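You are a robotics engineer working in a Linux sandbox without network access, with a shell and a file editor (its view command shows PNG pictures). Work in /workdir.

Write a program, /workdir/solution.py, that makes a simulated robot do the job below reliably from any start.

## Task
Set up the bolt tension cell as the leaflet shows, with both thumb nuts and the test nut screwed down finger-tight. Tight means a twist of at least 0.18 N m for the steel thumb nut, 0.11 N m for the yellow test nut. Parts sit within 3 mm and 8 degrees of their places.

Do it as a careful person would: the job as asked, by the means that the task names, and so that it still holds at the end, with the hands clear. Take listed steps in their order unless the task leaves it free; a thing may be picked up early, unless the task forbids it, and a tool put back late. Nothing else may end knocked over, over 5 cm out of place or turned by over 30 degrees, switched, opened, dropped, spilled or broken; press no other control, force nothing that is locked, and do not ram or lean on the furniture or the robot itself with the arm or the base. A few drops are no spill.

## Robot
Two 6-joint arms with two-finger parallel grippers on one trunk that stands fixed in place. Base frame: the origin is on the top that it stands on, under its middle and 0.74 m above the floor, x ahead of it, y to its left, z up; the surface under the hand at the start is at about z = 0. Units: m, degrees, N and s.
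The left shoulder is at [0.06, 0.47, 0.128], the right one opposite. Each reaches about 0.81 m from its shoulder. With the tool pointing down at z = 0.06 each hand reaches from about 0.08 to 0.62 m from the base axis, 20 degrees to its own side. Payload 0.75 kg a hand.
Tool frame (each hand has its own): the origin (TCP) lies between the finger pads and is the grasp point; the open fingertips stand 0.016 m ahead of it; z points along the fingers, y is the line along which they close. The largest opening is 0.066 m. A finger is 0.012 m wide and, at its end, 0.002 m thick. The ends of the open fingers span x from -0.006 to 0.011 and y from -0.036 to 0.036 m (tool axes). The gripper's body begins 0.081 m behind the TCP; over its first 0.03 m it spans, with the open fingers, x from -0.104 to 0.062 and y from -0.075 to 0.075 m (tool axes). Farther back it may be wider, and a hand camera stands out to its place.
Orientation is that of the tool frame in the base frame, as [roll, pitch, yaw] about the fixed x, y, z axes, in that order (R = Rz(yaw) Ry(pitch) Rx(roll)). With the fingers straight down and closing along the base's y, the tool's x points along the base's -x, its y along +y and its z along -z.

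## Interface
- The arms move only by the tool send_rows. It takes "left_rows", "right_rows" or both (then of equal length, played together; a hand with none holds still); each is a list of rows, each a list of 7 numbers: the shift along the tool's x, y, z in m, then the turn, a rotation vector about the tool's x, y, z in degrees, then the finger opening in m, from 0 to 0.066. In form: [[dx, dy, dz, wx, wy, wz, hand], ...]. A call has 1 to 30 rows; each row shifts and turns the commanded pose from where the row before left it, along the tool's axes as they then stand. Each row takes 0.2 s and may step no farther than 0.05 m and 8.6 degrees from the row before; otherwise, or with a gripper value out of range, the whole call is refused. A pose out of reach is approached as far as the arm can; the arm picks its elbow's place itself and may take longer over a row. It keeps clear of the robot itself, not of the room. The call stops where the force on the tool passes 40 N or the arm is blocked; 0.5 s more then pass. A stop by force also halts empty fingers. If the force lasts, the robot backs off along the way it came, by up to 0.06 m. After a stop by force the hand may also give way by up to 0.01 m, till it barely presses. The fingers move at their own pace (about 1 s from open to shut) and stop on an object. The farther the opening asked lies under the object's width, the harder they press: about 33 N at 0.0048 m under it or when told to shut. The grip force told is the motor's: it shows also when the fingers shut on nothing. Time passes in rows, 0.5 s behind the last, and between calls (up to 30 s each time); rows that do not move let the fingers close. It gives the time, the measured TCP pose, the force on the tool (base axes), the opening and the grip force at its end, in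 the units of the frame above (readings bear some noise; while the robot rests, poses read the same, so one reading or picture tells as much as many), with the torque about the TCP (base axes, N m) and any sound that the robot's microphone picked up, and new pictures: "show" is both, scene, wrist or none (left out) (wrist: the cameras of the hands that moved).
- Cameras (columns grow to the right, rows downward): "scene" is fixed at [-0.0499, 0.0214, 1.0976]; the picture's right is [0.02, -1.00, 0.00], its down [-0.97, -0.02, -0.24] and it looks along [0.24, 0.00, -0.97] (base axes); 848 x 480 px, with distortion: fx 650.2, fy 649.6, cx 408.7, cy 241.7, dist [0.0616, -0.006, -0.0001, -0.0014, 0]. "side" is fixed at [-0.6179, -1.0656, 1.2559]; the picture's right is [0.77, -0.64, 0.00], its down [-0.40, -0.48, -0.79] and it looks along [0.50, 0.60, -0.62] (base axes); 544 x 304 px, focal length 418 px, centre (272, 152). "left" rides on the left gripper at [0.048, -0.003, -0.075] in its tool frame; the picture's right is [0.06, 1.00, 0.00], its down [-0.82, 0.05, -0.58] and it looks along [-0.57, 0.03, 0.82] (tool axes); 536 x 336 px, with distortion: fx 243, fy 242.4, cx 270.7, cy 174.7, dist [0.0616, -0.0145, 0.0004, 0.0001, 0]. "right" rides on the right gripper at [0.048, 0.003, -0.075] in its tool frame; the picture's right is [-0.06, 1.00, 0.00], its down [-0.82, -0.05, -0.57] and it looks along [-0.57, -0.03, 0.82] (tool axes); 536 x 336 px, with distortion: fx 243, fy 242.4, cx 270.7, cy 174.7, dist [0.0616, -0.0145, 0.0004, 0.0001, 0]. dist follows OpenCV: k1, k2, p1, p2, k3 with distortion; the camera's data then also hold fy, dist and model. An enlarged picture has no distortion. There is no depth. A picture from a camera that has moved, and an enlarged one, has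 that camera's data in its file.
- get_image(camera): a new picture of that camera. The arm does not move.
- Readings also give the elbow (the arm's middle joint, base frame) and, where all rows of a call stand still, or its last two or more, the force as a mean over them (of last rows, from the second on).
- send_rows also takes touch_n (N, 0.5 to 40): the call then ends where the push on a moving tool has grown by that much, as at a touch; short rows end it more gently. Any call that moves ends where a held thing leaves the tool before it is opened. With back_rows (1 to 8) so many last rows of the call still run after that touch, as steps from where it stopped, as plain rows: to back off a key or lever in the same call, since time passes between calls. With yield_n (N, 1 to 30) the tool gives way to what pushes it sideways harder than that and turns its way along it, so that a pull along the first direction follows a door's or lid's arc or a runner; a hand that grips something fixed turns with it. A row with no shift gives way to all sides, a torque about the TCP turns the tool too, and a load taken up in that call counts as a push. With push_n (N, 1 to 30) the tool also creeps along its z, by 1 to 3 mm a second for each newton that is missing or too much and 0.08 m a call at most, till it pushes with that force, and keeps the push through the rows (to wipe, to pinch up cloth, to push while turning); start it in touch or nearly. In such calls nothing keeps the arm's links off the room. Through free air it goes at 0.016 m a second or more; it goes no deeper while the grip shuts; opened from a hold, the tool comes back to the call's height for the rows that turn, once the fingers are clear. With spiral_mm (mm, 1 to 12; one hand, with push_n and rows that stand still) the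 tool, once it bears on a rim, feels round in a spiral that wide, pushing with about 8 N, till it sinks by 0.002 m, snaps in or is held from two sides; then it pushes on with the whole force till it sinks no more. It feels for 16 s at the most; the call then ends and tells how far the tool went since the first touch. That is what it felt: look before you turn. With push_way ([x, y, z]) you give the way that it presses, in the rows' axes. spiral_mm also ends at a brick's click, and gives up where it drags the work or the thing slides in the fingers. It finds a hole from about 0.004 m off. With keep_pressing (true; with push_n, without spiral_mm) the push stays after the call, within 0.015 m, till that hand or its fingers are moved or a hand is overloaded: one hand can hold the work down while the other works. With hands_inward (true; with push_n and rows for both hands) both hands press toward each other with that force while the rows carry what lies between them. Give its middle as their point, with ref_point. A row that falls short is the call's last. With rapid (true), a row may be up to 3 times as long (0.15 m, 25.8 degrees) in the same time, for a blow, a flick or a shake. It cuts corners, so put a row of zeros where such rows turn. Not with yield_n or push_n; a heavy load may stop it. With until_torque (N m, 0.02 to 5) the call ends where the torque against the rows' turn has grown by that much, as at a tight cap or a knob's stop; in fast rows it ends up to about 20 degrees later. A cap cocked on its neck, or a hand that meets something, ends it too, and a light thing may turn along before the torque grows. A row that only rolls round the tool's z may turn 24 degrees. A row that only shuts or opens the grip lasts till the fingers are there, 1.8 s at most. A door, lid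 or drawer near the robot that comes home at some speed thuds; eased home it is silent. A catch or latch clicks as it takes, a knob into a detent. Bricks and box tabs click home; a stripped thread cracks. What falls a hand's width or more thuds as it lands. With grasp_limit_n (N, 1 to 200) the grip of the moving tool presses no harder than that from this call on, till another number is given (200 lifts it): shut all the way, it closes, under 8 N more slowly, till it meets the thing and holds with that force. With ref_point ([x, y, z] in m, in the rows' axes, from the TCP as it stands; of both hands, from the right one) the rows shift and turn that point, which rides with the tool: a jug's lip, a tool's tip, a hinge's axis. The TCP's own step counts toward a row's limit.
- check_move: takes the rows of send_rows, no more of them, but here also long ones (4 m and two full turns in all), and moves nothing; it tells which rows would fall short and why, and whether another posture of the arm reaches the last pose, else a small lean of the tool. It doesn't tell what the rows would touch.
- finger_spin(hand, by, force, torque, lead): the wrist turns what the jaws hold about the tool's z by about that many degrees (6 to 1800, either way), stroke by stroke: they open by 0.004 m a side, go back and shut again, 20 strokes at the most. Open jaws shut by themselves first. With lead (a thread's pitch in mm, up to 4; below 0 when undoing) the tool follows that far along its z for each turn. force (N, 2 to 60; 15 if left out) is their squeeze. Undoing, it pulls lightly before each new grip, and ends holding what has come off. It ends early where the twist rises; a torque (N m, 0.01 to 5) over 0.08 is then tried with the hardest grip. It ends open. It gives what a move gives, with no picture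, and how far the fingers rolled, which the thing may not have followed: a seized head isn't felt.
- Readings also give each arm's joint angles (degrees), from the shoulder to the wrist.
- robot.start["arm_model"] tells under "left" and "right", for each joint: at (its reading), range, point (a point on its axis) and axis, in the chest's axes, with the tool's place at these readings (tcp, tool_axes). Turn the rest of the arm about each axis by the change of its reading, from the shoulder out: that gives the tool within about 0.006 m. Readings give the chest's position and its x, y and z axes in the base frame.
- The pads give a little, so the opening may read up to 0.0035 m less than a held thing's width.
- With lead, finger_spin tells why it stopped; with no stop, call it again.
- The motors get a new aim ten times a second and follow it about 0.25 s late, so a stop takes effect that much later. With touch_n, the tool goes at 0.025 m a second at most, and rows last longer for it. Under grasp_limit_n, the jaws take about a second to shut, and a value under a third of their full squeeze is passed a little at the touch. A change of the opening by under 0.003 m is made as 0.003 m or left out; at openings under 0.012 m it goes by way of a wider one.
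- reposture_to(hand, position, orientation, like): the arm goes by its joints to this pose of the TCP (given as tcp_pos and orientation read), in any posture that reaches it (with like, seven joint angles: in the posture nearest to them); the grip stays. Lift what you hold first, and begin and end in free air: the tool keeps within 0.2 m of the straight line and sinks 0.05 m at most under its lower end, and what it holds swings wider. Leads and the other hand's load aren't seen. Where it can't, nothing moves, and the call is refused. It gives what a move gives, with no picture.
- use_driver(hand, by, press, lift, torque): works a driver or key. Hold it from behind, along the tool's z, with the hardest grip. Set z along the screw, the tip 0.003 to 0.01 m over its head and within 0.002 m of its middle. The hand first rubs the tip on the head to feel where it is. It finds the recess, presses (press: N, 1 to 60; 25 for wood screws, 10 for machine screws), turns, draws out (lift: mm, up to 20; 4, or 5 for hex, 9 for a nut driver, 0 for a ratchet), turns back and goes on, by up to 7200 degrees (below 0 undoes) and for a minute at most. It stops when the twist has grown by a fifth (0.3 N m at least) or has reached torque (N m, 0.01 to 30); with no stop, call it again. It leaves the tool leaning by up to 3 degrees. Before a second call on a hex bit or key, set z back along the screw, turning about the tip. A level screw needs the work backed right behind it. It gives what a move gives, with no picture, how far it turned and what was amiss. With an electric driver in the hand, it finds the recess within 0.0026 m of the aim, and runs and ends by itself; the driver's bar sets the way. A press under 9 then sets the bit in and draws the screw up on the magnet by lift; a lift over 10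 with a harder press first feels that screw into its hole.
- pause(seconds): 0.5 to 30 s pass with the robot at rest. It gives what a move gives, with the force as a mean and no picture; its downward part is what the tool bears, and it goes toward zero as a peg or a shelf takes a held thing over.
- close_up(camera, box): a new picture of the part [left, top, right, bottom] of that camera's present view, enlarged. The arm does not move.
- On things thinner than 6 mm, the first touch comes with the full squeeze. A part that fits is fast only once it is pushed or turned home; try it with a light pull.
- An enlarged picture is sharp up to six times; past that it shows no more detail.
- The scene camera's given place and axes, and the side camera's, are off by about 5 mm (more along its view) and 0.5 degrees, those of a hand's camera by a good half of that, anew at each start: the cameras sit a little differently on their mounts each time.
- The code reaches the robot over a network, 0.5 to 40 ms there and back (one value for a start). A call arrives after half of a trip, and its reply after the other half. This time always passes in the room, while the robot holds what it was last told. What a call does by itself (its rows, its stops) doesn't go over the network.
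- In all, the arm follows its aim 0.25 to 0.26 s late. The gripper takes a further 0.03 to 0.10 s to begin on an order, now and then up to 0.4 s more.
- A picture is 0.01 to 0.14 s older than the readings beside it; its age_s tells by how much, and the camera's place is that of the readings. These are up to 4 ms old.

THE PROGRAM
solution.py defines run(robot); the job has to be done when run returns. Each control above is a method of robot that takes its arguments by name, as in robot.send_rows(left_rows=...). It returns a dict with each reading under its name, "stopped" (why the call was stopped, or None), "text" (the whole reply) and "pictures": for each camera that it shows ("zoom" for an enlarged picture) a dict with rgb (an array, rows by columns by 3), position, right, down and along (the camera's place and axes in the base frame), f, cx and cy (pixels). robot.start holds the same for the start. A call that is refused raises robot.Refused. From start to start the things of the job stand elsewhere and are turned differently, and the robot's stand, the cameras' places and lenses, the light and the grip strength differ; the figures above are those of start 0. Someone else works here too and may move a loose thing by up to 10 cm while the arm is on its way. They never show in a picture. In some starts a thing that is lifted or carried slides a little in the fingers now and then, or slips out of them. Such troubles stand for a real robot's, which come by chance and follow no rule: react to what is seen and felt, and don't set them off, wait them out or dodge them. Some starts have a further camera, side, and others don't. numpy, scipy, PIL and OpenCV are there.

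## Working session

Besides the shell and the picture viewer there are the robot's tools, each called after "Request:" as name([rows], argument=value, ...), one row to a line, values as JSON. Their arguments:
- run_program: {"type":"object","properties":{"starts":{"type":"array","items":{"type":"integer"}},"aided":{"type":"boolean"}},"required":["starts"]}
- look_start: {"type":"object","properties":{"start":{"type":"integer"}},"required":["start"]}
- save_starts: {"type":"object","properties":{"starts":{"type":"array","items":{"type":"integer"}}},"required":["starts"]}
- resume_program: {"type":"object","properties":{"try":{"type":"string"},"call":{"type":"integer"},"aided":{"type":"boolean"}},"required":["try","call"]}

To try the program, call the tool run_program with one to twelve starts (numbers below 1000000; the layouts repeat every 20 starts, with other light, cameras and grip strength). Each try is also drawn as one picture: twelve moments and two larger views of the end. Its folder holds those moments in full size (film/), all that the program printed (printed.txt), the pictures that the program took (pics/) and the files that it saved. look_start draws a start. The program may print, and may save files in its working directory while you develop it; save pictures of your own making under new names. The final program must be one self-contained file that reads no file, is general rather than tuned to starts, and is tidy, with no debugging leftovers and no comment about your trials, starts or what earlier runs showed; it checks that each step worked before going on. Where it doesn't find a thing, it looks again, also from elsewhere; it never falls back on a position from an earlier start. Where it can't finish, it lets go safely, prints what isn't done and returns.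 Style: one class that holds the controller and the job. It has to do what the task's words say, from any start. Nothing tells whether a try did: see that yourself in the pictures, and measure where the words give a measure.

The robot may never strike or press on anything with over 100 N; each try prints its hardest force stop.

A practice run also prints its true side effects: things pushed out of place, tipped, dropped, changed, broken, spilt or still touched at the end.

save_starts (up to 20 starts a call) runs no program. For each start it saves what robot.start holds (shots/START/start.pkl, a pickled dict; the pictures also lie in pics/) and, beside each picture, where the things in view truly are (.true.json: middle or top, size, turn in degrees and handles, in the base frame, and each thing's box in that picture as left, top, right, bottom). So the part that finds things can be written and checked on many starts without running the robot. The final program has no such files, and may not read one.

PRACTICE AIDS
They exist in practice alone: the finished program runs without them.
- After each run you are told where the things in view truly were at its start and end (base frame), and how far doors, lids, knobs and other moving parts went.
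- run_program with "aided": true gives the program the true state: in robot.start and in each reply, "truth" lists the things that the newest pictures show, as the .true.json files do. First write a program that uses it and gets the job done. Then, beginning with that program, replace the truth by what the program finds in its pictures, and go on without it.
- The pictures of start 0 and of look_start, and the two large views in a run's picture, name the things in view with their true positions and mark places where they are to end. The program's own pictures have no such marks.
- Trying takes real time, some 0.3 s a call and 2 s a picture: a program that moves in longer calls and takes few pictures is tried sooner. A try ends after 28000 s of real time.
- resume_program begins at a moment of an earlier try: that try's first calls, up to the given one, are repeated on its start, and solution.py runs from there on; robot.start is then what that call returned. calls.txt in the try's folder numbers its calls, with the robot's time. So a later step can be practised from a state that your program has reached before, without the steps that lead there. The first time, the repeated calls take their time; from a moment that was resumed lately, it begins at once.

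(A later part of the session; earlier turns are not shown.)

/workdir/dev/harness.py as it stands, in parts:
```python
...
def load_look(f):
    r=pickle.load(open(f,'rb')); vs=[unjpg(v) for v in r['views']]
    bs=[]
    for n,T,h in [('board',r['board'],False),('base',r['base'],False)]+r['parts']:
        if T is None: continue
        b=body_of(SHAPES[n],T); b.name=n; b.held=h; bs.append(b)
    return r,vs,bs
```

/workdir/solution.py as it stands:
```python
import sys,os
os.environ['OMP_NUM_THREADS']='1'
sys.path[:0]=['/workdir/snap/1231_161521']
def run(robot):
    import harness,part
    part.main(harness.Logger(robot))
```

Request:
run_program(starts=[168,188,170,171,172,173,174,175,176,177,178,179])

```text
start 168: the program ran to its end; ended at 364 s after 232 calls; force stops 0; side effects: none; picture: runs/028_start168/film.png
truly, at the start (base frame, m): bolt head holder middle [0.251, 0.094, 0.024], turned -95.0 degrees; yellow test bolt middle [0.42, 0.034, 0.046], turned -101.0 degrees; load cell ring middle [0.348, 0.364, 0.023], turned -107.0 degrees; cell spacer sleeve middle [0.157, 0.095, 0.009], turned -90.0 degrees; cell spacer sleeve middle [0.219, -0.323, 0.031], turned -50.0 degrees; bearing plate middle [0.365, -0.235, 0.025], turned -90.0 degrees; brass bolt bush middle [0.4, 0.208, 0.024], turned 108.0 degrees; steel thumb nut middle [0.254, 0.288, 0.02], turned -167.0 degrees; steel thumb nut middle [0.212, -0.223, 0.02], turned 23.0 degrees; yellow test nut middle [0.36, -0.419, 0.017], turned 143.0 degrees; tension cell base middle [0.31, -0.035, 0.05], turned -90.0 degrees; tension cell work board middle [0.31, -0.035, 0.013], turned -90.0 degrees; tension cell leaflet middle [0.548, -0.056, 0.133], turned -91.0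 degrees
truly, at the end (base frame, m): bolt head holder middle [0.31, -0.035, 0.036], turned -90.0 degrees; yellow test bolt middle [0.31, -0.035, 0.074], turned -90.0 degrees; load cell ring middle [0.31, -0.036, 0.059], turned -149.0 degrees; cell spacer sleeve middle [0.31, 0.02, 0.053], turned 110.0 degrees; cell spacer sleeve middle [0.219, -0.323, 0.031], turned -50.0 degrees; bearing plate middle [0.365, -0.235, 0.025], turned -90.0 degrees; brass bolt bush middle [0.4, 0.208, 0.024], turned 108.0 degrees; hardened washer middle [0.27, -0.185, 0.023], turned -90.0 degrees; steel thumb nut middle [0.254, 0.288, 0.02], turned -167.0 degrees; steel thumb nut middle [0.212, -0.223, 0.02], turned 23.0 degrees; yellow test nut middle [0.36, -0.419, 0.017], turned 143.0 degrees; tension cell base middle [0.31, -0.035, 0.05], turned -90.0 degrees; tension cell work board middle [0.31, -0.035, 0.013], turned -90.0 degrees; tension cell leaflet middle [0.548, -0.056, 0.133], turned -91.0 degrees; orange cloth middle [0.279, -0.532, 0.022], its own corners [[0.346, -0.505, 0.017], [0.326, -0.617, 0.022], [0.333, -0.561, 0.052], [0.242, -0.446, 0.001]], 22% lying open
ring: the ring is not where it was expected

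start 188: the program ran to its end; ended at 385 s after 244 calls; force stops 0; side effects: none; picture: runs/028_start188/film.png
truly, at the start (base frame, m): bolt head holder middle [0.251, 0.094, 0.024], turned -95.0 degrees; yellow test bolt middle [0.42, 0.034, 0.046], turned -101.0 degrees; load cell ring middle [0.348, 0.364, 0.023], turned -107.0 degrees; cell spacer sleeve middle [0.157, 0.095, 0.009], turned -90.0 degrees; cell spacer sleeve middle [0.219, -0.323, 0.031], turned -50.0 degrees; bearing plate middle [0.365, -0.235, 0.025], turned -90.0 degrees; brass bolt bush middle [0.4, 0.208, 0.024], turned 108.0 degrees; hardened washer middle [0.27, -0.185, 0.023], turned -90.0 degrees; steel thumb nut middle [0.254, 0.288, 0.02], turned -167.0 degrees; steel thumb nut middle [0.212, -0.223, 0.02], turned 23.0 degrees; yellow test nut middle [0.36, -0.419, 0.017], turned 143.0 degrees; tension cell base middle [0.31, -0.035, 0.05], turned -90.0 degrees; tension cell work board middle [0.31, -0.035, 0.013], turned -90.0 degrees; tension cell leaflet middle [0.548, -0.056, 0.133], turned -91.0 degrees
truly, at the end (base frame, m): bolt head holder middle [0.311, -0.04, 0.036], turned -90.0 degrees; yellow test bolt middle [0.311, -0.04, 0.074], turned -90.0 degrees; load cell ring middle [0.311, -0.04, 0.059], turned -122.0 degrees; cell spacer sleeve middle [0.311, 0.015, 0.053], turned 133.0 degrees; cell spacer sleeve middle [0.221, -0.328, 0.031], turned -49.0 degrees; bearing plate middle [0.366, -0.24, 0.025], turned -90.0 degrees; brass bolt bush middle [0.4, 0.203, 0.024], turned 108.0 degrees; hardened washer middle [0.271, -0.19, 0.023], turned -90.0 degrees; steel thumb nut middle [0.254, 0.283, 0.02], turned -166.0 degrees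; steel thumb nut middle [0.213, -0.228, 0.02], turned 23.0 degrees; yellow test nut middle [0.362, -0.424, 0.017], turned 143.0 degrees; tension cell base middle [0.311, -0.04, 0.05], turned -90.0 degrees; tension cell work board middle [0.311, -0.04, 0.013], turned -90.0 degrees; tension cell leaflet middle [0.548, -0.056, 0.133], turned -91.0 degrees; orange cloth middle [0.279, -0.532, 0.022], its own corners [[0.346, -0.505, 0.017], [0.326, -0.617, 0.022], [0.333, -0.561, 0.052], [0.242, -0.446, 0.001]], 22% lying open
ring: the left arm stopped: stopped in row 12 (left hand): the held thing left the tool; the commanded pose is now the measured one

start 170: the program ran to its end; ended at 1103 s after 675 calls; force stops 0; side effects: none; picture: runs/028_start170/film.png
truly, at the start (base frame, m): bolt head holder middle [0.247, 0.254, 0.024], turned -141.0 degrees; yellow test bolt middle [0.404, 0.029, 0.046], turned -158.0 degrees; load cell ring middle [0.455, 0.26, 0.018], turned -165.0 degrees; cell spacer sleeve middle [0.198, 0.226, 0.031], turned 32.0 degrees; cell spacer sleeve middle [0.234, -0.23, 0.031], turned 160.0 degrees; bearing plate middle [0.365, -0.235, 0.025], turned -90.0 degrees; brass bolt bush middle [0.31, 0.283, 0.024], turned -85.0 degrees; hardened washer middle [0.27, -0.185, 0.023], turned -90.0 degrees; steel thumb nut middle [0.188, 0.268, 0.02], turned 180.0 degrees; steel thumb nut middle [0.237, -0.354, 0.02], turned -113.0 degrees; yellow test nut middle [0.433, -0.42, 0.017], turned 97.0 degrees; tension cell base middle [0.31, -0.035, 0.05], turned -90.0 degrees; tension cell work board middle [0.31, -0.035, 0.013], turned -90.0 degrees; tension cell leaflet middle [0.545, -0.035, 0.133], turned -90.0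 degrees
truly, at the end (base frame, m): bolt head holder middle [0.31, -0.035, 0.036], turned -92.0 degrees; yellow test bolt middle [0.31, -0.035, 0.074], turned -157.0 degrees; load cell ring middle [0.31, -0.035, 0.059], turned 131.0 degrees; cell spacer sleeve middle [0.31, 0.02, 0.053], turned 28.0 degrees; cell spacer sleeve middle [0.31, -0.09, 0.053], turned 160.0 degrees; bearing plate middle [0.31, -0.036, 0.076], turned -91.0 degrees; brass bolt bush middle [0.31, -0.036, 0.082], turned -107.0 degrees; hardened washer middle [0.31, -0.035, 0.096], turned -77.0 degrees; steel thumb nut middle [0.31, 0.02, 0.089], turned -167.0 degrees; steel thumb nut middle [0.31, -0.09, 0.089], turned -75.0 degrees; yellow test nut middle [0.31, -0.035, 0.103], turned -67.0 degrees; orange cloth middle [0.279, -0.532, 0.022], its own corners [[0.346, -0.505, 0.017], [0.326, -0.617, 0.022], [0.333, -0.561, 0.052], [0.242, -0.446, 0.001]], 22% lying open
The cell is built and its three nuts are tight.

start 171: the program ran to its end; ended at 1147 s after 700 calls; force stops 0; side effects: none; picture: runs/028_start171/film.png
truly, at the start (base frame, m): bolt head holder middle [0.342, 0.248, 0.024], turned 167.0 degrees; yellow test bolt middle [0.416, -0.014, 0.046], turned -80.0 degrees; load cell ring middle [0.434, 0.296, 0.023], turned 79.0 degrees; cell spacer sleeve middle [0.229, 0.156, 0.031], turned 148.0 degrees; cell spacer sleeve middle [0.205, -0.197, 0.031], turned -14.0 degrees; bearing plate middle [0.365, -0.235, 0.025], turned -90.0 degrees; brass bolt bush middle [0.371, 0.358, 0.024], turned 151.0 degrees; hardened washer middle [0.27, -0.185, 0.023], turned -90.0 degrees; steel thumb nut middle [0.213, 0.275, 0.02], turned 76.0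 degrees; steel thumb nut middle [0.249, -0.247, 0.02], turned -51.0 degrees; yellow test nut middle [0.423, -0.402, 0.017], turned -169.0 degrees; tension cell base middle [0.31, -0.035, 0.05], turned -90.0 degrees; tension cell work board middle [0.31, -0.035, 0.013], turned -90.0 degrees; tension cell leaflet middle [0.545, -0.035, 0.133], turned -90.0 degrees
truly, at the end (base frame, m): bolt head holder middle [0.311, -0.035, 0.036], turned 88.0 degrees; yellow test bolt middle [0.311, -0.035, 0.074], turned -97.0 degrees; load cell ring middle [0.311, -0.035, 0.059], turned 44.0 degrees; cell spacer sleeve middle [0.311, 0.02, 0.053], turned 148.0 degrees; cell spacer sleeve middle [0.31, -0.091, 0.053], turned -13.0 degrees; bearing plate middle [0.31, -0.036, 0.076], turned -90.0 degrees; brass bolt bush middle [0.311, -0.035, 0.082], turned 120.0 degrees; hardened washer middle [0.311, -0.035, 0.096], turned -98.0 degrees; steel thumb nut middle [0.311, 0.02, 0.089], turned 83.0 degrees; steel thumb nut middle [0.31, -0.09, 0.089], turned 9.0 degrees; yellow test nut middle [0.311, -0.035, 0.103], turned -8.0 degrees; orange cloth middle [0.279, -0.532, 0.022], its own corners [[0.346, -0.505, 0.017], [0.326, -0.617, 0.022], [0.333, -0.561, 0.052], [0.242, -0.446, 0.001]], 22% lying open
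The cell is built and its three nuts are tight.

start 172: the program ran to its end; ended at 1091 s after 679 calls; force stops 0; side effects: none; picture: runs/028_start172/film.png
truly, at the start (base frame, m): bolt head holder middle [0.343, 0.206, 0.024], turned -168.0 degrees; yellow test bolt middle [0.394, 0.19, 0.046], turned 144.0 degrees; load cell ring middle [0.311, 0.398, 0.023], turned -112.0 degrees; cell spacer sleeve middle [0.193, 0.028, 0.031], turned 24.0 degrees; cell spacer sleeve middle [0.259, -0.244, 0.031], turned -54.0 degrees; bearing plate middle [0.365, -0.185, 0.025], turned -90.0 degrees; brass bolt bush middle [0.402, 0.378, 0.024], turned -99.0 degrees; hardened washer middle [0.27, -0.135, 0.023], turned -90.0 degrees; steel thumb nut middle [0.298, 0.338, 0.02], turned 47.0 degrees; steel thumb nut middle [0.324, -0.306, 0.02], turned -156.0 degrees; yellow test nut middle [0.389, -0.367, 0.017], turned 24.0 degrees; tension cell base middle [0.31, 0.015, 0.05], turned -90.0 degrees; tension cell work board middle [0.31, 0.015, 0.013], turned -90.0 degrees; tension cell leaflet middle [0.545, 0.015, 0.133], turned -90.0 degrees
truly, at the end (base frame, m): bolt head holder middle [0.31, 0.014, 0.036], turned 89.0 degrees; yellow test bolt middle [0.31, 0.014, 0.074], turned 144.0 degrees; load cell ring middle [0.311, 0.014, 0.059], turned -158.0 degrees; cell spacer sleeve middle [0.311, 0.069, 0.053], turned 38.0 degrees; bearing plate middle [0.31, 0.014, 0.076], turned -90.0 degrees; brass bolt bush middle [0.31, 0.014, 0.082], turned -151.0 degrees; hardened washer middle [0.311, 0.014, 0.096], turned -90.0 degrees; steel thumb nut middle [0.31, 0.069, 0.089], turned 37.0 degrees; steel thumb nut middle [0.31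, -0.041, 0.089], turned -106.0 degrees; yellow test nut middle [0.311, 0.014, 0.103], turned -123.0 degrees; orange cloth middle [0.279, -0.482, 0.022], its own corners [[0.346, -0.455, 0.017], [0.326, -0.567, 0.022], [0.333, -0.511, 0.052], [0.242, -0.396, 0.001]], 22% lying open
The cell is built and its three nuts are tight.

start 173: the program ran to its end; ended at 1143 s after 710 calls; force stops 0; side effects: none; picture: runs/028_start173/film.png
truly, at the start (base frame, m): bolt head holder middle [0.186, -0.002, 0.024], turned 39.0 degrees; yellow test bolt middle [0.42, 0.174, 0.046], turned -118.0 degrees; load cell ring middle [0.451, 0.282, 0.019], turned 121.0 degrees; cell spacer sleeve middle [0.307, 0.117, 0.031], turned 57.0 degrees; cell spacer sleeve middle [0.185, -0.232, 0.031], turned 42.0 degrees; bearing plate middle [0.365, -0.235, 0.025], turned -90.0 degrees; brass bolt bush middle [0.327, 0.327, 0.024], turned 27.0 degrees; hardened washer middle [0.27, -0.185, 0.023], turned -90.0 degrees; steel thumb nut middle [0.214, 0.269, 0.02], turned -102.0 degrees; steel thumb nut middle [0.253, -0.348, 0.02], turned 76.0 degrees; yellow test nut middle [0.374, -0.38, 0.017], turned 38.0 degrees; tension cell base middle [0.31, -0.035, 0.05], turned -90.0 degrees; tension cell work board middle [0.31, -0.035, 0.013], turned -90.0 degrees; tension cell leaflet middle [0.545, -0.035, 0.133], turned -90.0 degrees
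truly, at the end (base frame, m): bolt head holder middle [0.311, -0.035, 0.036], turned 89.0 degrees; yellow test bolt middle [0.31, -0.035, 0.074], turned -157.0 degrees; load cell ring middle [0.311, -0.036, 0.059], turned 58.0 degrees; cell spacer sleeve middle [0.311, 0.019, 0.053], turned 56.0 degrees; cell spacer sleeve middle [0.311, -0.09, 0.053], turned 41.0 degrees; bearing plate middle [0.31, -0.036, 0.076], turned -90.0 degrees; brass bolt bush middle [0.311, -0.035, 0.082], turned -7.0 degrees; hardened washer middle [0.31, -0.035, 0.096], turned -92.0 degrees; steel thumb nut middle [0.311, 0.02, 0.089], turned -84.0 degrees; steel thumb nut middle [0.311, -0.09, 0.089], turned 178.0 degrees; yellow test nut middle [0.31, -0.036, 0.103], turned -128.0 degrees; orange cloth middle [0.279, -0.532, 0.022], its own corners [[0.346, -0.505, 0.017], [0.326, -0.617, 0.022], [0.333, -0.561, 0.052], [0.242, -0.446, 0.001]], 22% lying open
thumb nut: the thumb nut sits askew in the fingers
The cell is built and its three nuts are tight.

start 174: the program ran to its end; ended at 1211 s after 760 calls; force stops 0; side effects: none; picture: runs/028_start174/film.png
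truly, at the start (base frame, m): bolt head holder middle [0.295, 0.242, 0.024], turned 61.0 degrees; yellow test bolt middle [0.347, 0.254, 0.046], turned 75.0 degrees; load cell ring middle [0.427, 0.331, 0.023], turned 47.0 degrees; cell spacer sleeve middle [0.222, 0.213, 0.031], turned -113.0 degrees; cell spacer sleeve middle [0.221, -0.269, 0.031], turned -161.0 degrees; bearing plate middle [0.365, -0.135, 0.025], turned -90.0 degrees; brass bolt bush middle [0.377, 0.441, 0.024], turned -136.0 degrees; hardened washer middle [0.27, -0.085, 0.023], turned -90.0 degrees; steel thumb nut middle [0.274, 0.411, 0.02], turned 149.0 degrees; steel thumb nut middle [0.187, -0.177, 0.02], turned 114.0 degrees; yellow test nut middle [0.413, -0.275, 0.017], turned 5.0 degrees; tension cell base middle [0.31, 0.065, 0.05], turned -90.0 degrees; tension cell work board middle [0.31, 0.065, 0.013], turned -90.0 degrees; tension cell leaflet middle [0.545, 0.065, 0.133], turned -90.0 degrees
truly, at the end (base frame, m): bolt head holder middle [0.31, 0.064, 0.036], turned 88.0 degrees; yellow test bolt middle [0.31, 0.065, 0.074], turned 22.0 degrees; load cell ring middle [0.31, 0.064, 0.059], turned -2.0 degrees; cell spacer sleeve middle [0.31, 0.12, 0.053], turned -113.0 degrees; bearing plate middle [0.31, 0.065, 0.076], turned -90.0 degrees; brass bolt bush middle [0.31, 0.065, 0.082], turned 163.0 degrees; hardened washer middle [0.31, 0.065, 0.096], turned -78.0 degrees; steel thumb nut middle [0.311, 0.119, 0.089], turned 126.0 degrees; steel thumb nut middle [0.31, 0.009, 0.089], turned -147.0 degrees; yellow test nut middle [0.31, 0.065, 0.103], turned 172.0 degrees; orange cloth middle [0.279, -0.432, 0.022], its own corners [[0.346, -0.405, 0.017], [0.326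, -0.517, 0.022], [0.333, -0.461, 0.052], [0.242, -0.346, 0.001]], 22% lying open
holder: the left arm stopped: stopped in row 8 (left hand): the held thing left the tool; the commanded pose is now the measured one
thumb nut: the thumb nut could not be lined up with its thread
The cell is built and its three nuts are tight.

start 175: the program ran to its end; ended at 1190 s after 704 calls; force stops 0; side effects: none; picture: runs/028_start175/film.png
truly, at the start (base frame, m): bolt head holder middle [0.155, 0.196, 0.014], turned 85.0 degrees; yellow test bolt middle [0.402, -0.041, 0.046], turned -169.0 degrees; load cell ring middle [0.378, 0.23, 0.023], turned 115.0 degrees; cell spacer sleeve middle [0.262, 0.085, 0.031], turned -151.0 degrees; cell spacer sleeve middle [0.197, -0.253, 0.031], turned 7.0 degrees; bearing plate middle [0.365, -0.235, 0.025], turned -90.0 degrees; brass bolt bush middle [0.439, 0.255, 0.024], turned 126.0 degrees; hardened washer middle [0.27, -0.185, 0.023], turned -90.0 degrees; steel thumb nut middle [0.288, 0.32, 0.02], turned -113.0 degrees; steel thumb nut middle [0.308, -0.39, 0.02], turned 107.0 degrees; yellow test nut middle [0.416, -0.276, 0.017], turned 112.0 degrees; tension cell base middle [0.31, -0.035, 0.05], turned -90.0 degrees; tension cell work board middle [0.31, -0.035, 0.013], turned -90.0 degrees; tension cell leaflet middle [0.545, -0.035, 0.133], turned -90.0 degrees
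truly, at the end (base frame, m): bolt head holder middle [0.311, -0.034, 0.036], turned -91.0 degrees; yellow test bolt middle [0.311, -0.034, 0.074], turned -157.0 degrees; load cell ring middle [0.31, -0.034, 0.059], turned 91.0 degrees; cell spacer sleeve middle [0.311, 0.02, 0.053], turned -151.0 degrees; cell spacer sleeve middle [0.311, -0.089, 0.053], turned 9.0 degrees; bearing plate middle [0.31, -0.035, 0.076], turned -90.0 degrees; brass bolt bush middle [0.31, -0.035, 0.082], turned 101.0 degrees; hardened washer middle [0.311, -0.035, 0.096], turned -81.0 degrees; steel thumb nut middle [0.311, 0.021, 0.089], turned -122.0 degrees; steel thumb nut middle [0.31, -0.089, 0.089], turned 162.0 degrees; yellow test nut middle [0.311, -0.035, 0.103], turned 80.0 degrees; orange cloth middle [0.279, -0.532, 0.022], its own corners [[0.346, -0.505, 0.017], [0.326, -0.617, 0.022], [0.333, -0.561, 0.052], [0.242, -0.446, 0.001]], 22% lying open
The cell is built and its three nuts are tight.

start 176: the program ran to its end; ended at 1121 s after 694 calls; force stops 0; side effects: none; picture: runs/028_start176/film.png
truly, at the start (base frame, m): bolt head holder middle [0.225, 0.022, 0.024], turned -54.0 degrees; yellow test bolt middle [0.382, 0.011, 0.046], turned 77.0 degrees; load cell ring middle [0.394, 0.233, 0.023], turned -178.0 degrees; cell spacer sleeve middle [0.19, 0.115, 0.031], turned 110.0 degrees; cell spacer sleeve middle [0.208, -0.296, 0.031], turned 31.0 degrees; bearing plate middle [0.365, -0.235, 0.025], turned -90.0 degrees; brass bolt bush middle [0.364, 0.358, 0.024], turned 155.0 degrees; hardened washer middle [0.27, -0.185, 0.023], turned -90.0 degrees; steel thumb nut middle [0.299, 0.359, 0.02], turned 159.0 degrees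; steel thumb nut middle [0.212, -0.188, 0.02], turned -74.0 degrees; yellow test nut middle [0.429, -0.308, 0.017], turned 163.0 degrees; tension cell base middle [0.31, -0.035, 0.05], turned -90.0 degrees; tension cell work board middle [0.31, -0.035, 0.013], turned -90.0 degrees; tension cell leaflet middle [0.545, -0.022, 0.133], turned -90.0 degrees
truly, at the end (base frame, m): bolt head holder middle [0.311, -0.034, 0.036], turned -91.0 degrees; yellow test bolt middle [0.31, -0.034, 0.074], turned 83.0 degrees; load cell ring middle [0.311, -0.034, 0.059], turned -177.0 degrees; cell spacer sleeve middle [0.311, 0.021, 0.053], turned 115.0 degrees; cell spacer sleeve middle [0.311, -0.089, 0.053], turned 33.0 degrees; bearing plate middle [0.31, -0.035, 0.076], turned -90.0 degrees; brass bolt bush middle [0.31, -0.034, 0.082], turned 114.0 degrees; hardened washer middle [0.31, -0.034, 0.096], turned -92.0 degrees; steel thumb nut middle [0.311, 0.021, 0.089], turned 141.0 degrees; steel thumb nut middle [0.31, -0.089, 0.089], turned -55.0 degrees; yellow test nut middle [0.31, -0.034, 0.103], turned -4.0 degrees; orange cloth middle [0.279, -0.532, 0.022], its own corners [[0.346, -0.505, 0.017], [0.326, -0.617, 0.022], [0.333, -0.561, 0.052], [0.242, -0.446, 0.001]], 22% lying open
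ring: the ring is not where it was expected
bush: the left arm stopped: stopped in row 7 (left hand): the held thing left the tool; the commanded pose is now the measured one
The cell is built and its three nuts are tight.

start 177: the program ran to its end; ended at 1183 s after 774 calls; force stops 0; side effects: none; picture: runs/028_start177/film.png
truly, at the start (base frame, m): bolt head holder middle [0.245, 0.255, 0.024], turned 66.0 degrees; yellow test bolt middle [0.384, -0.125, 0.046], turned -5.0 degrees; load cell ring middle [0.398, 0.219, 0.023], turned 85.0 degrees; cell spacer sleeve middle [0.29, 0.16, 0.031], turned -52.0 degrees; cell spacer sleeve middle [0.24, -0.369, 0.031], turned -149.0 degrees; bearing plate middle [0.365, -0.235, 0.025], turned -90.0 degrees; brass bolt bush middle [0.405, 0.322, 0.024], turned 116.0 degrees; hardened washer middle [0.27, -0.185, 0.023], turned -90.0 degrees; steel thumb nut middle [0.265, 0.345, 0.02], turned 16.0 degrees; steel thumb nut middle [0.217, -0.28, 0.02], turned 51.0 degrees; yellow test nut middle [0.363, -0.382, 0.017], turned -154.0 degrees; tension cell base middle [0.31, -0.035, 0.05], turned -90.0 degrees; tension cell work board middle [0.31, -0.035, 0.013], turned -90.0 degrees; tension cell leaflet middle [0.549, -0.03, 0.133], turned -90.0 degrees
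truly, at the end (base frame, m): bolt head holder middle [0.31, -0.035, 0.036], turned 88.0 degrees; yellow test bolt middle [0.31, -0.035, 0.074], turned 23.0 degrees; load cell ring middle [0.309, -0.035, 0.059], turned 52.0 degrees; cell spacer sleeve middle [0.311, 0.019, 0.053], turned -52.0 degrees; cell spacer sleeve middle [0.31, -0.091, 0.053], turned -123.0 degrees; bearing plate middle [0.309, -0.036, 0.076], turned -90.0 degrees; brass bolt bush middle [0.31, -0.036, 0.082], turned 74.0 degrees; hardened washer middle [0.309, -0.035, 0.096], turned -90.0 degrees; steel thumb nut middle [0.31, 0.019, 0.089], turned 3.0 degrees; steel thumb nut middle [0.309, -0.091, 0.089], turned 77.0 degrees; yellow test nut middle [0.31, -0.035, 0.103], turned 53.0 degrees; orange cloth middle [0.279, -0.532, 0.022], its own corners [[0.346, -0.505, 0.017], [0.326, -0.617, 0.022], [0.333, -0.561, 0.052], [0.242, -0.446, 0.001]], 22% lying open
The cell is built and its three nuts are tight.

start 178: the program ran to its end; ended at 1282 s after 798 calls; force stops 0; side effects: none; picture: runs/028_start178/film.png
truly, at the start (base frame, m): bolt head holder middle [0.213, -0.015, 0.024], turned 162.0 degrees; yellow test bolt middle [0.399, 0.001, 0.046], turned -42.0 degrees; load cell ring middle [0.452, 0.217, 0.019], turned -4.0 degrees; cell spacer sleeve middle [0.312, 0.164, 0.031], turned -19.0 degrees; cell spacer sleeve middle [0.218, -0.215, 0.031], turned -35.0 degrees; bearing plate middle [0.365, -0.235, 0.025], turned -90.0 degrees; brass bolt bush middle [0.333, 0.353, 0.024], turned -179.0 degrees; hardened washer middle [0.27, -0.185, 0.023], turned -90.0 degrees; steel thumb nut middle [0.28, 0.294, 0.02], turned -153.0 degrees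; steel thumb nut middle [0.189, -0.295, 0.02], turned -151.0 degrees; yellow test nut middle [0.454, -0.298, 0.009], turned 89.0 degrees; tension cell base middle [0.31, -0.035, 0.05], turned -90.0 degrees; tension cell work board middle [0.31, -0.035, 0.013], turned -90.0 degrees; tension cell leaflet middle [0.545, -0.035, 0.133], turned -90.0 degrees
truly, at the end (base frame, m): bolt head holder middle [0.31, -0.035, 0.036], turned 90.0 degrees; yellow test bolt middle [0.31, -0.035, 0.075], turned -35.0 degrees; load cell ring middle [0.31, -0.035, 0.059], turned -62.0 degrees; cell spacer sleeve middle [0.311, 0.021, 0.053], turned -33.0 degrees; cell spacer sleeve middle [0.31, -0.09, 0.053], turned -35.0 degrees; bearing plate middle [0.31, -0.035, 0.076], turned -90.0 degrees; brass bolt bush middle [0.311, -0.035, 0.082], turned 138.0 degrees; hardened washer middle [0.311, -0.035, 0.096], turned -125.0 degrees; steel thumb nut middle [0.311, 0.02, 0.089], turned -165.0 degrees; steel thumb nut middle [0.311, -0.09, 0.089], turned -147.0 degrees; yellow test nut middle [0.31, -0.034, 0.104], turned -169.0 degrees; orange cloth middle [0.279, -0.532, 0.022], its own corners [[0.346, -0.505, 0.017], [0.326, -0.617, 0.022], [0.333, -0.561, 0.052], [0.242, -0.446, 0.001]], 22% lying open
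The cell is built and its three nuts are tight.

start 179: the program ran to its end; ended at 1230 s after 768 calls; force stops 0; side effects: none; picture: runs/028_start179/film.png
truly, at the start (base frame, m): bolt head holder middle [0.188, -0.012, 0.024], turned 28.0 degrees; yellow test bolt middle [0.387, -0.005, 0.046], turned 53.0 degrees; load cell ring middle [0.418, 0.175, 0.023], turned -74.0 degrees; cell spacer sleeve middle [0.187, -0.071, 0.031], turned -139.0 degrees; cell spacer sleeve middle [0.266, -0.19, 0.031], turned 145.0 degrees; bearing plate middle [0.365, -0.285, 0.025], turned -90.0 degrees; brass bolt bush middle [0.472, 0.245, 0.011], turned 91.0 degrees; hardened washer middle [0.27, -0.235, 0.023], turned -90.0 degrees; steel thumb nut middle [0.268, 0.24, 0.02], turned -166.0 degrees; steel thumb nut middle [0.203, -0.235, 0.02], turned 52.0 degrees; yellow test nut middle [0.45, -0.388, 0.009], turned -92.0 degrees; tension cell base middle [0.31, -0.085, 0.05], turned -90.0 degrees; tension cell work board middle [0.31, -0.085, 0.013], turned -90.0 degrees; tension cell leaflet middle [0.547, -0.091, 0.133], turned -90.0 degrees
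truly, at the end (base frame, m): bolt head holder middle [0.311, -0.084, 0.036], turned 89.0 degrees; yellow test bolt middle [0.311, -0.084, 0.074], turned 23.0 degrees; load cell ring middle [0.311, -0.084, 0.059], turned -114.0 degrees; cell spacer sleeve middle [0.311, -0.028, 0.053], turned -154.0 degrees; cell spacer sleeve middle [0.311, -0.139, 0.053], turned 148.0 degrees; bearing plate middle [0.311, -0.084, 0.076], turned -90.0 degrees; brass bolt bush middle [0.311, -0.084, 0.082], turned 160.0 degrees; hardened washer middle [0.311, -0.084, 0.096], turned -77.0 degrees; steel thumb nut middle [0.311, -0.029, 0.089], turned 166.0 degrees; steel thumb nut middle [0.311, -0.139, 0.089], turned 67.0 degrees; yellow test nut middle [0.311, -0.084, 0.103], turned 51.0 degrees; orange cloth middle [0.279, -0.582, 0.022], its own corners [[0.346, -0.555, 0.017], [0.326, -0.667, 0.022], [0.333, -0.611, 0.052], [0.242, -0.496, 0.001]], 22% lying open
The cell is built and its three nuts are tight.
```

```bash
cd /workdir; cp final_027.py solution.py; for s in 168 188; do echo ==== $s; awk '/checkpoint sleeve/{f=1} f' runs/028_start$s/say.txt | head -48 | cut -c1-230; done
```

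```text
==== 168
[170] == checkpoint sleeve t 269.8 cpu 69
[170] plan sleeve move left 3.47 [-58.57  29.77  96.61 -30.5   75.64 -45.43] [-54.14  23.7  112.08 -87.35  39.49 121.74] [240.6   -7.59  34.5 ]
[174]   look left 0.74 502 [-0.98  0.02 -0.06  0.03  0.17  0.01] [0.2  0.8  0.68 0.29 0.26 0.16]
[174]   inspect sleeve 0.65 [ 0.   -0.01  0.02 -2.72 -0.01  0.02]
[174]   rival 0.66 8.8 8.6 90
[177]   look left 0.76 650 [ 0.16 -0.02 -0.15 -0.04 -0.02 -0.02] [0.12 0.75 0.67 0.29 0.27 0.16]
[177]   inspect sleeve 0.7 [ 0.   -0.    0.01  1.93  0.01 -0.  ]
[177]    creep [ 0.14 -2.43  0.91  7.41  0.04 -0.02] 3.56
[178]    creep [-1.32 -1.23 -0.41 -0.04  0.51  0.28] 1.81
[179]    creep [-0.01  0.05 -1.81 -0.03  0.2  -0.11] 0.46
[180]    creep [ 0.06 -0.72 -0.5  -0.08  0.27 -0.  ] 0.81
[180]  grasp miss [ 0.47 -0.75 -0.1   0.03  0.27  0.08]
[181]  width 16.6 18
[184]   held 0.79 [-0.49  0.01  1.27  0.01  1.69 -0.01]
[184]   look left 0.0 15 [ 0.05  0.   -0.    0.   -0.01  0.  ] [0.15 0.8  0.71 0.29 0.27 0.22]
[188]   held 0.79 [-0.1  -0.02  0.2   0.04 -5.72 -0.11]
[188]   look left 0.79 1747 [-0.49  0.25 -0.7   0.46 -0.23 -0.06] [0.04 0.21 0.04 0.03 0.03 0.03]
[189]    creep [-0.01 -0.83  0.28 -0.27 -0.01  0.13] 0.94
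[194]   look left 0.68 3058 [ 0.21  0.1  -0.01 -0.07 -0.02 -0.08] [0.05 0.14 0.05 0.02 0.03 0.02]
[194]   inspect sleeve 0.83 [ 0.05  0.15 -6.41  1.59 -0.32 -0.03]
[194]   resting 0.82 [0.02 0.21 0.07 0.2  0.09 0.01]
[194]  released sleeve [-28.01 -75.43  30.49  -0.06  -0.11 164.57]
[194]  found sleeve [240.18  -9.58  30.49] 0 0.58
[194] plan sleeve direct left 0.01 [-69.45  36.42  70.15   0.05  73.35   5.56] [-60.53  36.76  65.21   0.    78.03  -0.96] [315.41  17.97  52.5 ]
[197]   look left 0.84 1778 [ 0.09  0.25 -0.04 -0.02  0.02  0.01] [0.06 0.08 0.05 0.04 0.04 0.03]
[197]   inspect sleeve 0.82 [-0.01  0.02  0.03  0.03  0.03  0.  ]
[197]   rival 0.56 6.2 12.2 18
[200]   look left 0.86 1456 [ 0.13  0.09  0.05  0.02 -0.04 -0.04] [0.06 0.07 0.05 0.06 0.06 0.04]
[200]   inspect sleeve 0.84 [-0.01  0.02  0.05  0.01 -0.    0.  ]
[200]    creep [-1.38 -0.92  0.27  0.11  0.02 -0.04] 1.66
[201]    creep [ 0.58  0.5   1.17  0.46 -0.5   0.44] 0.86
[202]    creep [-0.41 -1.18 -0.14 -0.25  0.15 -0.25] 1.26
[203]    creep [-0.49  1.01  0.02  0.24  0.28 -0.07] 1.14
[203]  grasp miss [-0.82 -0.68 -0.02 -0.33  0.16  0.07]
[204]  width 16.7 18
[207]   held 0.82 [ 0.47  0.04 -0.02 -0.18 -0.    0.  ]
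[207]   look left 0.88 798 [ 0.11  0.09  0.09 -0.    0.02  0.04] [0.07 0.07 0.06 0.06 0.06 0.04]
[210]   held 0.82 [ 0.01 -0.04 -0.09  0.1  -0.05 -0.  ]
[210]   look left 0.83 1210 [ 0.04 -0.18 -0.21  0.03  0.11  0.02] [0.09 0.1  0.09 0.05 0.04 0.03]
[213]   held 0.83 [-0.05  0.04  0.18 -0.11  0.08  0.  ]
[213]   look left 0.82 1048 [ 0.12  0.08  0.15 -0.08 -0.03  0.03] [0.08 0.11 0.07 0.06 0.05 0.03]
[213]    creep [-0.8  -1.43 -3.51 -0.17  0.04 -0.18] 1.86
[213]    creep [-0.8  -1.43 -3.51 -0.17  0.04 -0.18] 1.86
[214]    creep [ 0.15 -0.9   0.17 -0.16 -0.19 -0.4 ] 0.92
[215]    creep [-0.64 -0.36  0.27 -0.01 -0.05  1.89] 0.75
[216]    creep [ 0.62 -0.63  0.94 -0.05 -0.34  0.19] 0.92
[217]    creep [ 0.61 -0.36  0.43 -0.01 -0.37 -1.91] 0.73
[219]   held 0.85 [ 0.02 -0.   -0.02  0.    0.   -0.  ]
==== 188
[182] == checkpoint sleeve t 291.6 cpu 71
[182] plan sleeve move left 3.46 [-59.56  30.07  96.05 -30.48  75.85 -45.59] [-55.43  23.74 112.01 -88.19  38.59 121.64] [233.68 -12.81  34.5 ]
[185]   look left 0.61 425 [-0.68 -0.2   0.42 -0.04  0.2  -0.03] [0.21 0.78 0.67 0.29 0.26 0.16]
[185]   inspect sleeve 0.5 [ 0.01 -0.   -0.09 -0.01 -0.1  -0.02]
[185]   rival 0.68 9.2 4.9 90
[188]   look left 0.57 508 [-0.74  0.07  0.21  0.01  0.1  -0.03] [0.13 0.79 0.72 0.29 0.28 0.16]
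[188]   inspect sleeve 0.53 [ 0.18  0.01  0.04 -0.03 -1.42  0.39]
[188]    creep [ 4.89 -0.81 -1.17 -0.06  0.61  0.37] 4.97
[189]    creep [ 0.01 -0.48 -0.04  0.59 -0.25 -0.77] 0.54
[190]    creep [-0.79 -1.62 -7.21 -0.25 -0.06 -0.44] 5.36
[191]    creep [-0.8  -1.18 -7.25 -0.22 -0.27 -0.69] 5.28
[192]    creep [-1.   -0.62 -7.65  0.02 -0.74 -0.8 ] 5.49
[193]    creep [-1.07 -0.58 -7.73  0.07 -1.26 -0.9 ] 5.56
[194]    creep [-1.09 -0.45 -7.76  0.21 -1.39 -1.02] 5.58
[195]    creep [-1.19 -0.22 -7.9   0.33 -1.62 -1.12] 5.7
[195]  grasp miss [ 7.48  1.89  1.37  1.55 -1.22 -0.35]
[196]  width 16.8 18
[199]   held 0.83 [ 4.22  0.74  7.18 -0.28  4.73  1.59]
[199]   look left 0.0 14 [ 0.12 -0.   -0.04 -0.   -0.02 -0.02] [0.16 0.83 0.75 0.3  0.28 0.21]
[203]   held 0.8 [-0.09  0.07  1.24 -0.   -1.35  0.07]
[203]   look left 0.8 1957 [-0.34  4.84 -0.5   0.39 -0.38 -0.02] [0.03 0.06 0.03 0.02 0.03 0.02]
[204]    creep [-1.03  0.54  1.46 -0.04  0.35 -0.18] 2.48
[205]    creep [-1.85  1.19 -0.32  0.66  0.85  0.23] 2.28
[206]    creep [-1.7   0.3   0.29  0.38  0.34  0.05] 1.79
[207]    creep [ 0.64 -0.55  0.98 -0.03  0.    0.51] 1.7
[212]   look left 0.78 3127 [-0.18  0.9   0.11 -0.22  0.02 -0.16] [0.04 0.08 0.04 0.02 0.03 0.02]
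[212]   inspect sleeve 0.82 [ 0.01  0.02  0.01 -0.01  0.    0.  ]
[212]   resting 0.82 [0.03 0.21 0.05 0.25 0.04 0.01]
[212]  released sleeve [-23.74 -75.24  30.47  -0.14  -0.19 165.75]
[212]  found sleeve [233.39 -19.08  30.47] 0 0.6
[212] plan sleeve direct left 0.01 [-70.52  37.77  67.74   0.07  74.35   4.19] [-61.5   37.32  64.22  -0.    78.46  -1.03] [308.89  11.57  52.5 ]
[215]   look left 0.86 1761 [-0.57  4.59 -0.06  0.03 -0.06 -0.04] [0.06 0.07 0.05 0.04 0.04 0.03]
[215]   inspect sleeve 0.88 [-0.01  0.02  0.03  0.02  0.02  0.  ]
[215]   rival 0.71 10.0 13.4 0
[218]   look left 0.89 1410 [-0.12  0.73  0.12 -0.13 -0.02  0.01] [0.07 0.07 0.05 0.06 0.07 0.04]
[218]   inspect sleeve 0.87 [-0.01  0.03  0.07  0.01 -0.01  0.  ]
[218]    creep [ 0.82 -0.08  2.79 -0.38 -0.48  0.09] 1.1
[219]    creep [-0.3  -1.69  4.57 -0.5  -0.08 -0.25] 3.63
[220]    creep [ 0.66 -0.53  2.02 -0.39 -0.45  0.16] 1.66
[221]    creep [-0.07 -0.32  0.64 -0.37 -0.27 -0.83] 0.59
[221]  grasp miss [ 0.27 -0.06 -0.64  0.36 -0.29  0.83]
[222]  width 16.8 18
[225]   held 0.85 [ 0.39 -0.03 -0.64  0.23 -0.16  0.01]
[225]   look left 0.89 806 [ 0.    0.29 -0.07  0.06  0.02 -0.01] [0.06 0.07 0.06 0.05 0.06 0.04]
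[228]   held 0.85 [-0.   -0.03 -0.05  0.08 -0.03  0.  ]
[228]   look left 0.83 1318 [-0.3   2.54 -0.19 -0.01  0.02 -0.05] [0.08 0.1  0.09 0.05 0.04 0.03]
[231]   held 0.85 [-0.04  0.03  0.13 -0.12  0.06 -0.  ]
[231]   look left 0.83 1117 [-0.11  1.29  0.15  0.01  0.03  0.02] [0.08 0.1  0.07 0.06 0.05 0.03]
```

```bash
cd /workdir; awk '/checkpoint ring/{f=1} /checkpoint sleeve/{f=0} f' runs/028_start188/say.txt | grep -v blob | cut -c1-200; grep -h "found sleeve" runs/028_start1[68]8/say.txt
```

```text
[115] == checkpoint ring t 207.8 cpu 56
[115] plan ring direct left 0.53 [-22.17  -1.78 132.86   1.6   38.98  -6.97] [-64.42  40.31  59.23   0.73  70.48  -4.13] [308.43 -43.43  59.  ]
[118]   look left 0.88 1552 [ 0.42 -0.55 -0.81 -0.04 -0.27 -0.06] [0.57 0.22 0.16 0.18 0.18 0.06]
[118]   inspect ring 0.87 [-0.01  0.01  0.01  0.01  0.01 -0.  ]
[118]   rival 0.84 22.5 23.6 0
[121]   look left 0.89 1696 [ 0.18 -0.22 -0.1  -0.02 -0.12  0.03] [0.51 0.15 0.14 0.16 0.16 0.08]
[121]   inspect ring 0.89 [-0.    0.    0.01  0.    0.01 -0.  ]
[121]    creep [ 0.01 -0.15  0.48 -0.05  0.05 -0.4 ] 0.21
[122]    creep [ 0.91  0.33 -0.87 -0.27 -0.3  -0.11] 1.15
[122]  grasp miss [-0.84 -0.41  0.88  0.26  0.3   0.11]
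[123]  width 42.9 43.4
[126]   held 0.89 [-0.07  0.02  0.26 -0.03 -0.16  0.02]
[126]   look left 0.75 86 [ 0.05 -0.15  0.06 -0.01 -0.03 -0.07] [0.54 0.17 0.28 0.18 0.18 0.06]
[128] !! recover  None
[128] == checkpoint recover t 229.4 cpu 59
[133] board [308.71 -42.57   0.  ] (0.8014154989995008, 873)
[134]    still thumb nut 0.77
[135]    still sleeve 0.91
[136]    still bush 0.86
[137]    still thumb nut 0.79
[138]    still test nut 0.8
[139]    still washer 0.91
[140]    still plate 0.87
[141]    still sleeve 0.6
[144]  found ring [337.87 241.99  23.  ] 0 0.84
[144] plan ring direct left 0.75 [-37.34   6.28 122.31  -5.37  42.2   24.91] [-64.42  40.31  59.23   0.73  70.48  -4.13] [308.43 -43.43  59.  ]
[147]   look left 0.85 1949 [-0.3   0.56 -0.7  -0.01 -0.13 -0.12] [0.25 0.32 0.14 0.07 0.11 0.07]
[147]   inspect ring 0.85 [0. 0. 0. 0. 0. 0.]
[147]   rival 0.76 19.4 22.4 0
[150]   look left 0.85 2014 [ 0.2   0.09  0.47  0.03 -0.16  0.08] [0.24 0.31 0.13 0.08 0.1  0.1 ]
[150]   inspect ring 0.85 [ 0.01 -0.   -0.01  0.01 -0.03 -0.01]
[150]    creep [ 0.97 -0.69  0.23 -0.11 -0.21 -0.05] 1.19
[151]    creep [ 1.23  0.01  0.02 -0.01 -0.26  0.15] 1.23
[152]    creep [-0.12 -0.96  0.75 -0.21  0.07 -0.22] 1.11
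[152]  grasp miss [ 0.12  0.91 -0.75  0.2  -0.07  0.22]
[153]  width 43.2 43.4
[156]   held 0.86 [-0.   -0.03 -0.24 -0.11 -0.01  0.07]
[156]   look left 0.8 402 [-0.24  0.08 -0.16  0.15  0.04  0.04] [0.24 0.29 0.19 0.08 0.11 0.1 ]
[159]   held 0.84 [-0.   -0.   -0.02 -0.   -0.01  0.  ]
[159]   look left 0.82 1530 [-0.01  0.6  -0.27 -0.18  0.   -0.14] [0.11 0.14 0.13 0.06 0.05 0.04]
[162]   held 0.86 [ 0.02 -0.01  0.03  0.02  0.11  0.01]
[162]   look left 0.83 1390 [ 0.16 -0.01  0.12 -0.03  0.03  0.01] [0.09 0.11 0.1  0.05 0.04 0.04]
[162]    creep [ 0.37  0.04 -4.9   0.04 -0.17 -0.21] 1.28
[162]    creep [ 0.37  0.04 -4.9   0.04 -0.17 -0.21] 1.28
[163]    creep [ 1.14 -0.24  2.24 -0.42 -0.92 -1.95] 1.35
[164]    creep [-0.82 -0.23 -2.16 -0.17  0.06  0.22] 1.01
[165]    creep [ 1.03 -0.34  0.11 -0.2  -0.28  0.56] 1.09
[166]    creep [ 1.02 -0.5   0.72 -0.01 -0.95 -3.53] 1.21
[168]   held 0.86 [-0.01  0.01 -0.01 -0.02 -0.09  0.01]
[168]   look left 0.84 1455 [-0.17 -0.09 -0.28 -0.13 -0.01 -0.07] [0.08 0.09 0.1  0.05 0.04 0.04]
[168]    creep [ 1.12 -0.38  0.98  0.16 -0.88 -3.46] 1.26
[168]    creep [ 1.12 -0.38  0.98  0.16 -0.88 -3.46] 1.26
[169]    creep [-0.26 -1.23  0.84 -0.27 -0.01 -0.02] 1.28
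[170]    creep [ 0.94 -0.27  0.68 -0.12 -0.26  0.33] 1.0
[171]    creep [ 0.55 -1.38  0.33 -0.07 -0.66 -3.21] 1.51
[172]    creep [-0.45  0.14 -0.31  0.2  -0.12 -1.08] 0.49
[174]   held 0.86 [-0.01 -0.    0.05 -0.04  0.02 -0.01]
[174]   look left 0.83 1402 [-0.13  0.1   0.04  0.09  0.07  0.14] [0.08 0.1  0.1  0.05 0.04 0.04]
[174]    creep [-0.19  0.01 -0.34  0.04 -0.17 -1.25] 0.23
[175]   dipped [-0.48  0.43 -7.44  0.61  0.55  1.25]
[176]   pressed [-0.29  0.12 -4.6   0.18  0.17 -0.06] [3.1, -7.4, -1.0]
[177]   pressed [ 0.33 -0.21 -0.03 -0.33 -0.14  0.2 ] [0.4, -1.1, 12.2]
[182]   look left 0.82 3124 [ 0.15 -0.23 -0.37  0.11 -0.01  0.  ] [0.05 0.04 0.06 0.03 0.03 0.03]
[182]   inspect ring 0.86 [ -0.     0.     0.01  -0.31   0.27 -90.23]
[182]   resting 0.86 [ 0.06 -0.08 -0.14  0.17 -0.28 91.28]
[182]  released ring [ 0.06 -0.25 59.01 -0.01  0.14 91.24]
[8]  found sleeve [ 226.34 -325.84   30.5 ] 0 0.84
[20]  found sleeve [161.3   91.74   8.93] 90 0.58
[194]  found sleeve [240.18  -9.58  30.49] 0 0.58
[7]  found sleeve [ 214.84 -331.01   30.5 ] 0 0.92
[20]  found sleeve [155.81  88.27   8.98] 90 0.6
[212]  found sleeve [233.39 -19.08  30.47] 0 0.6
```

```bash
cd /workdir; cat dev/show.py; cat > tmp/t30.py <<'E'
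from harness import *
for run,ns in (('028_start188',(185,188,199)),('028_start168',(174,177,184))):
  for n in ns:
    r,vs,bs=load_look(f'runs/{run}/log/look_{n:04d}.pkl')
    for b in bs:
        if b.name=='sleeve' and b.T[1,3]>0: print(run,n,b.T[:3,3],'x',b.T[:3,0].round(2),'y',b.T[:3,1].round(2),'z',b.T[:3,2].round(2),'tool',r['tool'][:3,3],'ty',r['tool'][:3,1].round(2),'tz',r['tool'][:3,2].round(2))
E
./py tmp/t30.py; ./py dev/show.py 028_start188 185:1,188:1,199:1,185:0,188:0,199:0
```

```text
from harness import *
import sys
# show.py run n[,n..] [raw] [cols]
run=sys.argv[1]; ims=[]
for tok in sys.argv[2].split(','):
    n,_,k=tok.partition(':')
    r,vs,bs=load_look(f'runs/{run}/log/look_{int(n):04d}.pkl')
    for v in (vs if not k else [vs[int(k)]]): ims.append(v.rgb if 'raw' in sys.argv else draw(v,bs))
mont(ims,3)
028_start188 185 [161.11  88.53   8.15] x [-0.04 -0.    1.  ] y [-0.01 -1.   -0.  ] z [ 1.   -0.01  0.04] tool [170.29  88.75  56.35] ty [0.02 1.   0.  ] tz [-0.57  0.01 -0.82]
028_start188 188 [160.76  88.54   9.58] x [0.   0.3  0.96] y [-0.01 -0.96  0.3 ] z [ 1.   -0.01 -0.  ] tool [170.42  96.95  36.01] ty [ 0.02  0.96 -0.3 ] tz [-0.57 -0.23 -0.79]
028_start188 199 [155.45  79.45  27.78] x [0.08 0.31 0.95] y [-0.04 -0.95  0.32] z [ 1.   -0.06 -0.06] tool [177.39  83.81  41.94] ty [-0.01  0.95 -0.33] tz [-0.6  -0.27 -0.76]
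028_start168 174 [161.34  91.66   9.89] x [0.01 0.05 1.  ] y [ 0.   -1.    0.05] z [ 1.    0.   -0.01] tool [174.76  96.11  54.71] ty [-0.    1.    0.02] tz [-0.58  0.01 -0.82]
028_start168 177 [161.96  91.69   9.53] x [ 0.   -0.08  1.  ] y [ 0.   -1.   -0.08] z [ 1.  0. -0.] tool [176.39  93.14  34.93] ty [-0.    1.   -0.05] tz [-0.58 -0.04 -0.82]
028_start168 184 [162.48  92.61  32.07] x [ 0.03 -0.08  1.  ] y [ 0.   -1.   -0.08] z [ 1.    0.01 -0.03] tool [177.37  91.93  41.03] ty [-0.    1.    0.08] tz [-0.57  0.06 -0.82]
```

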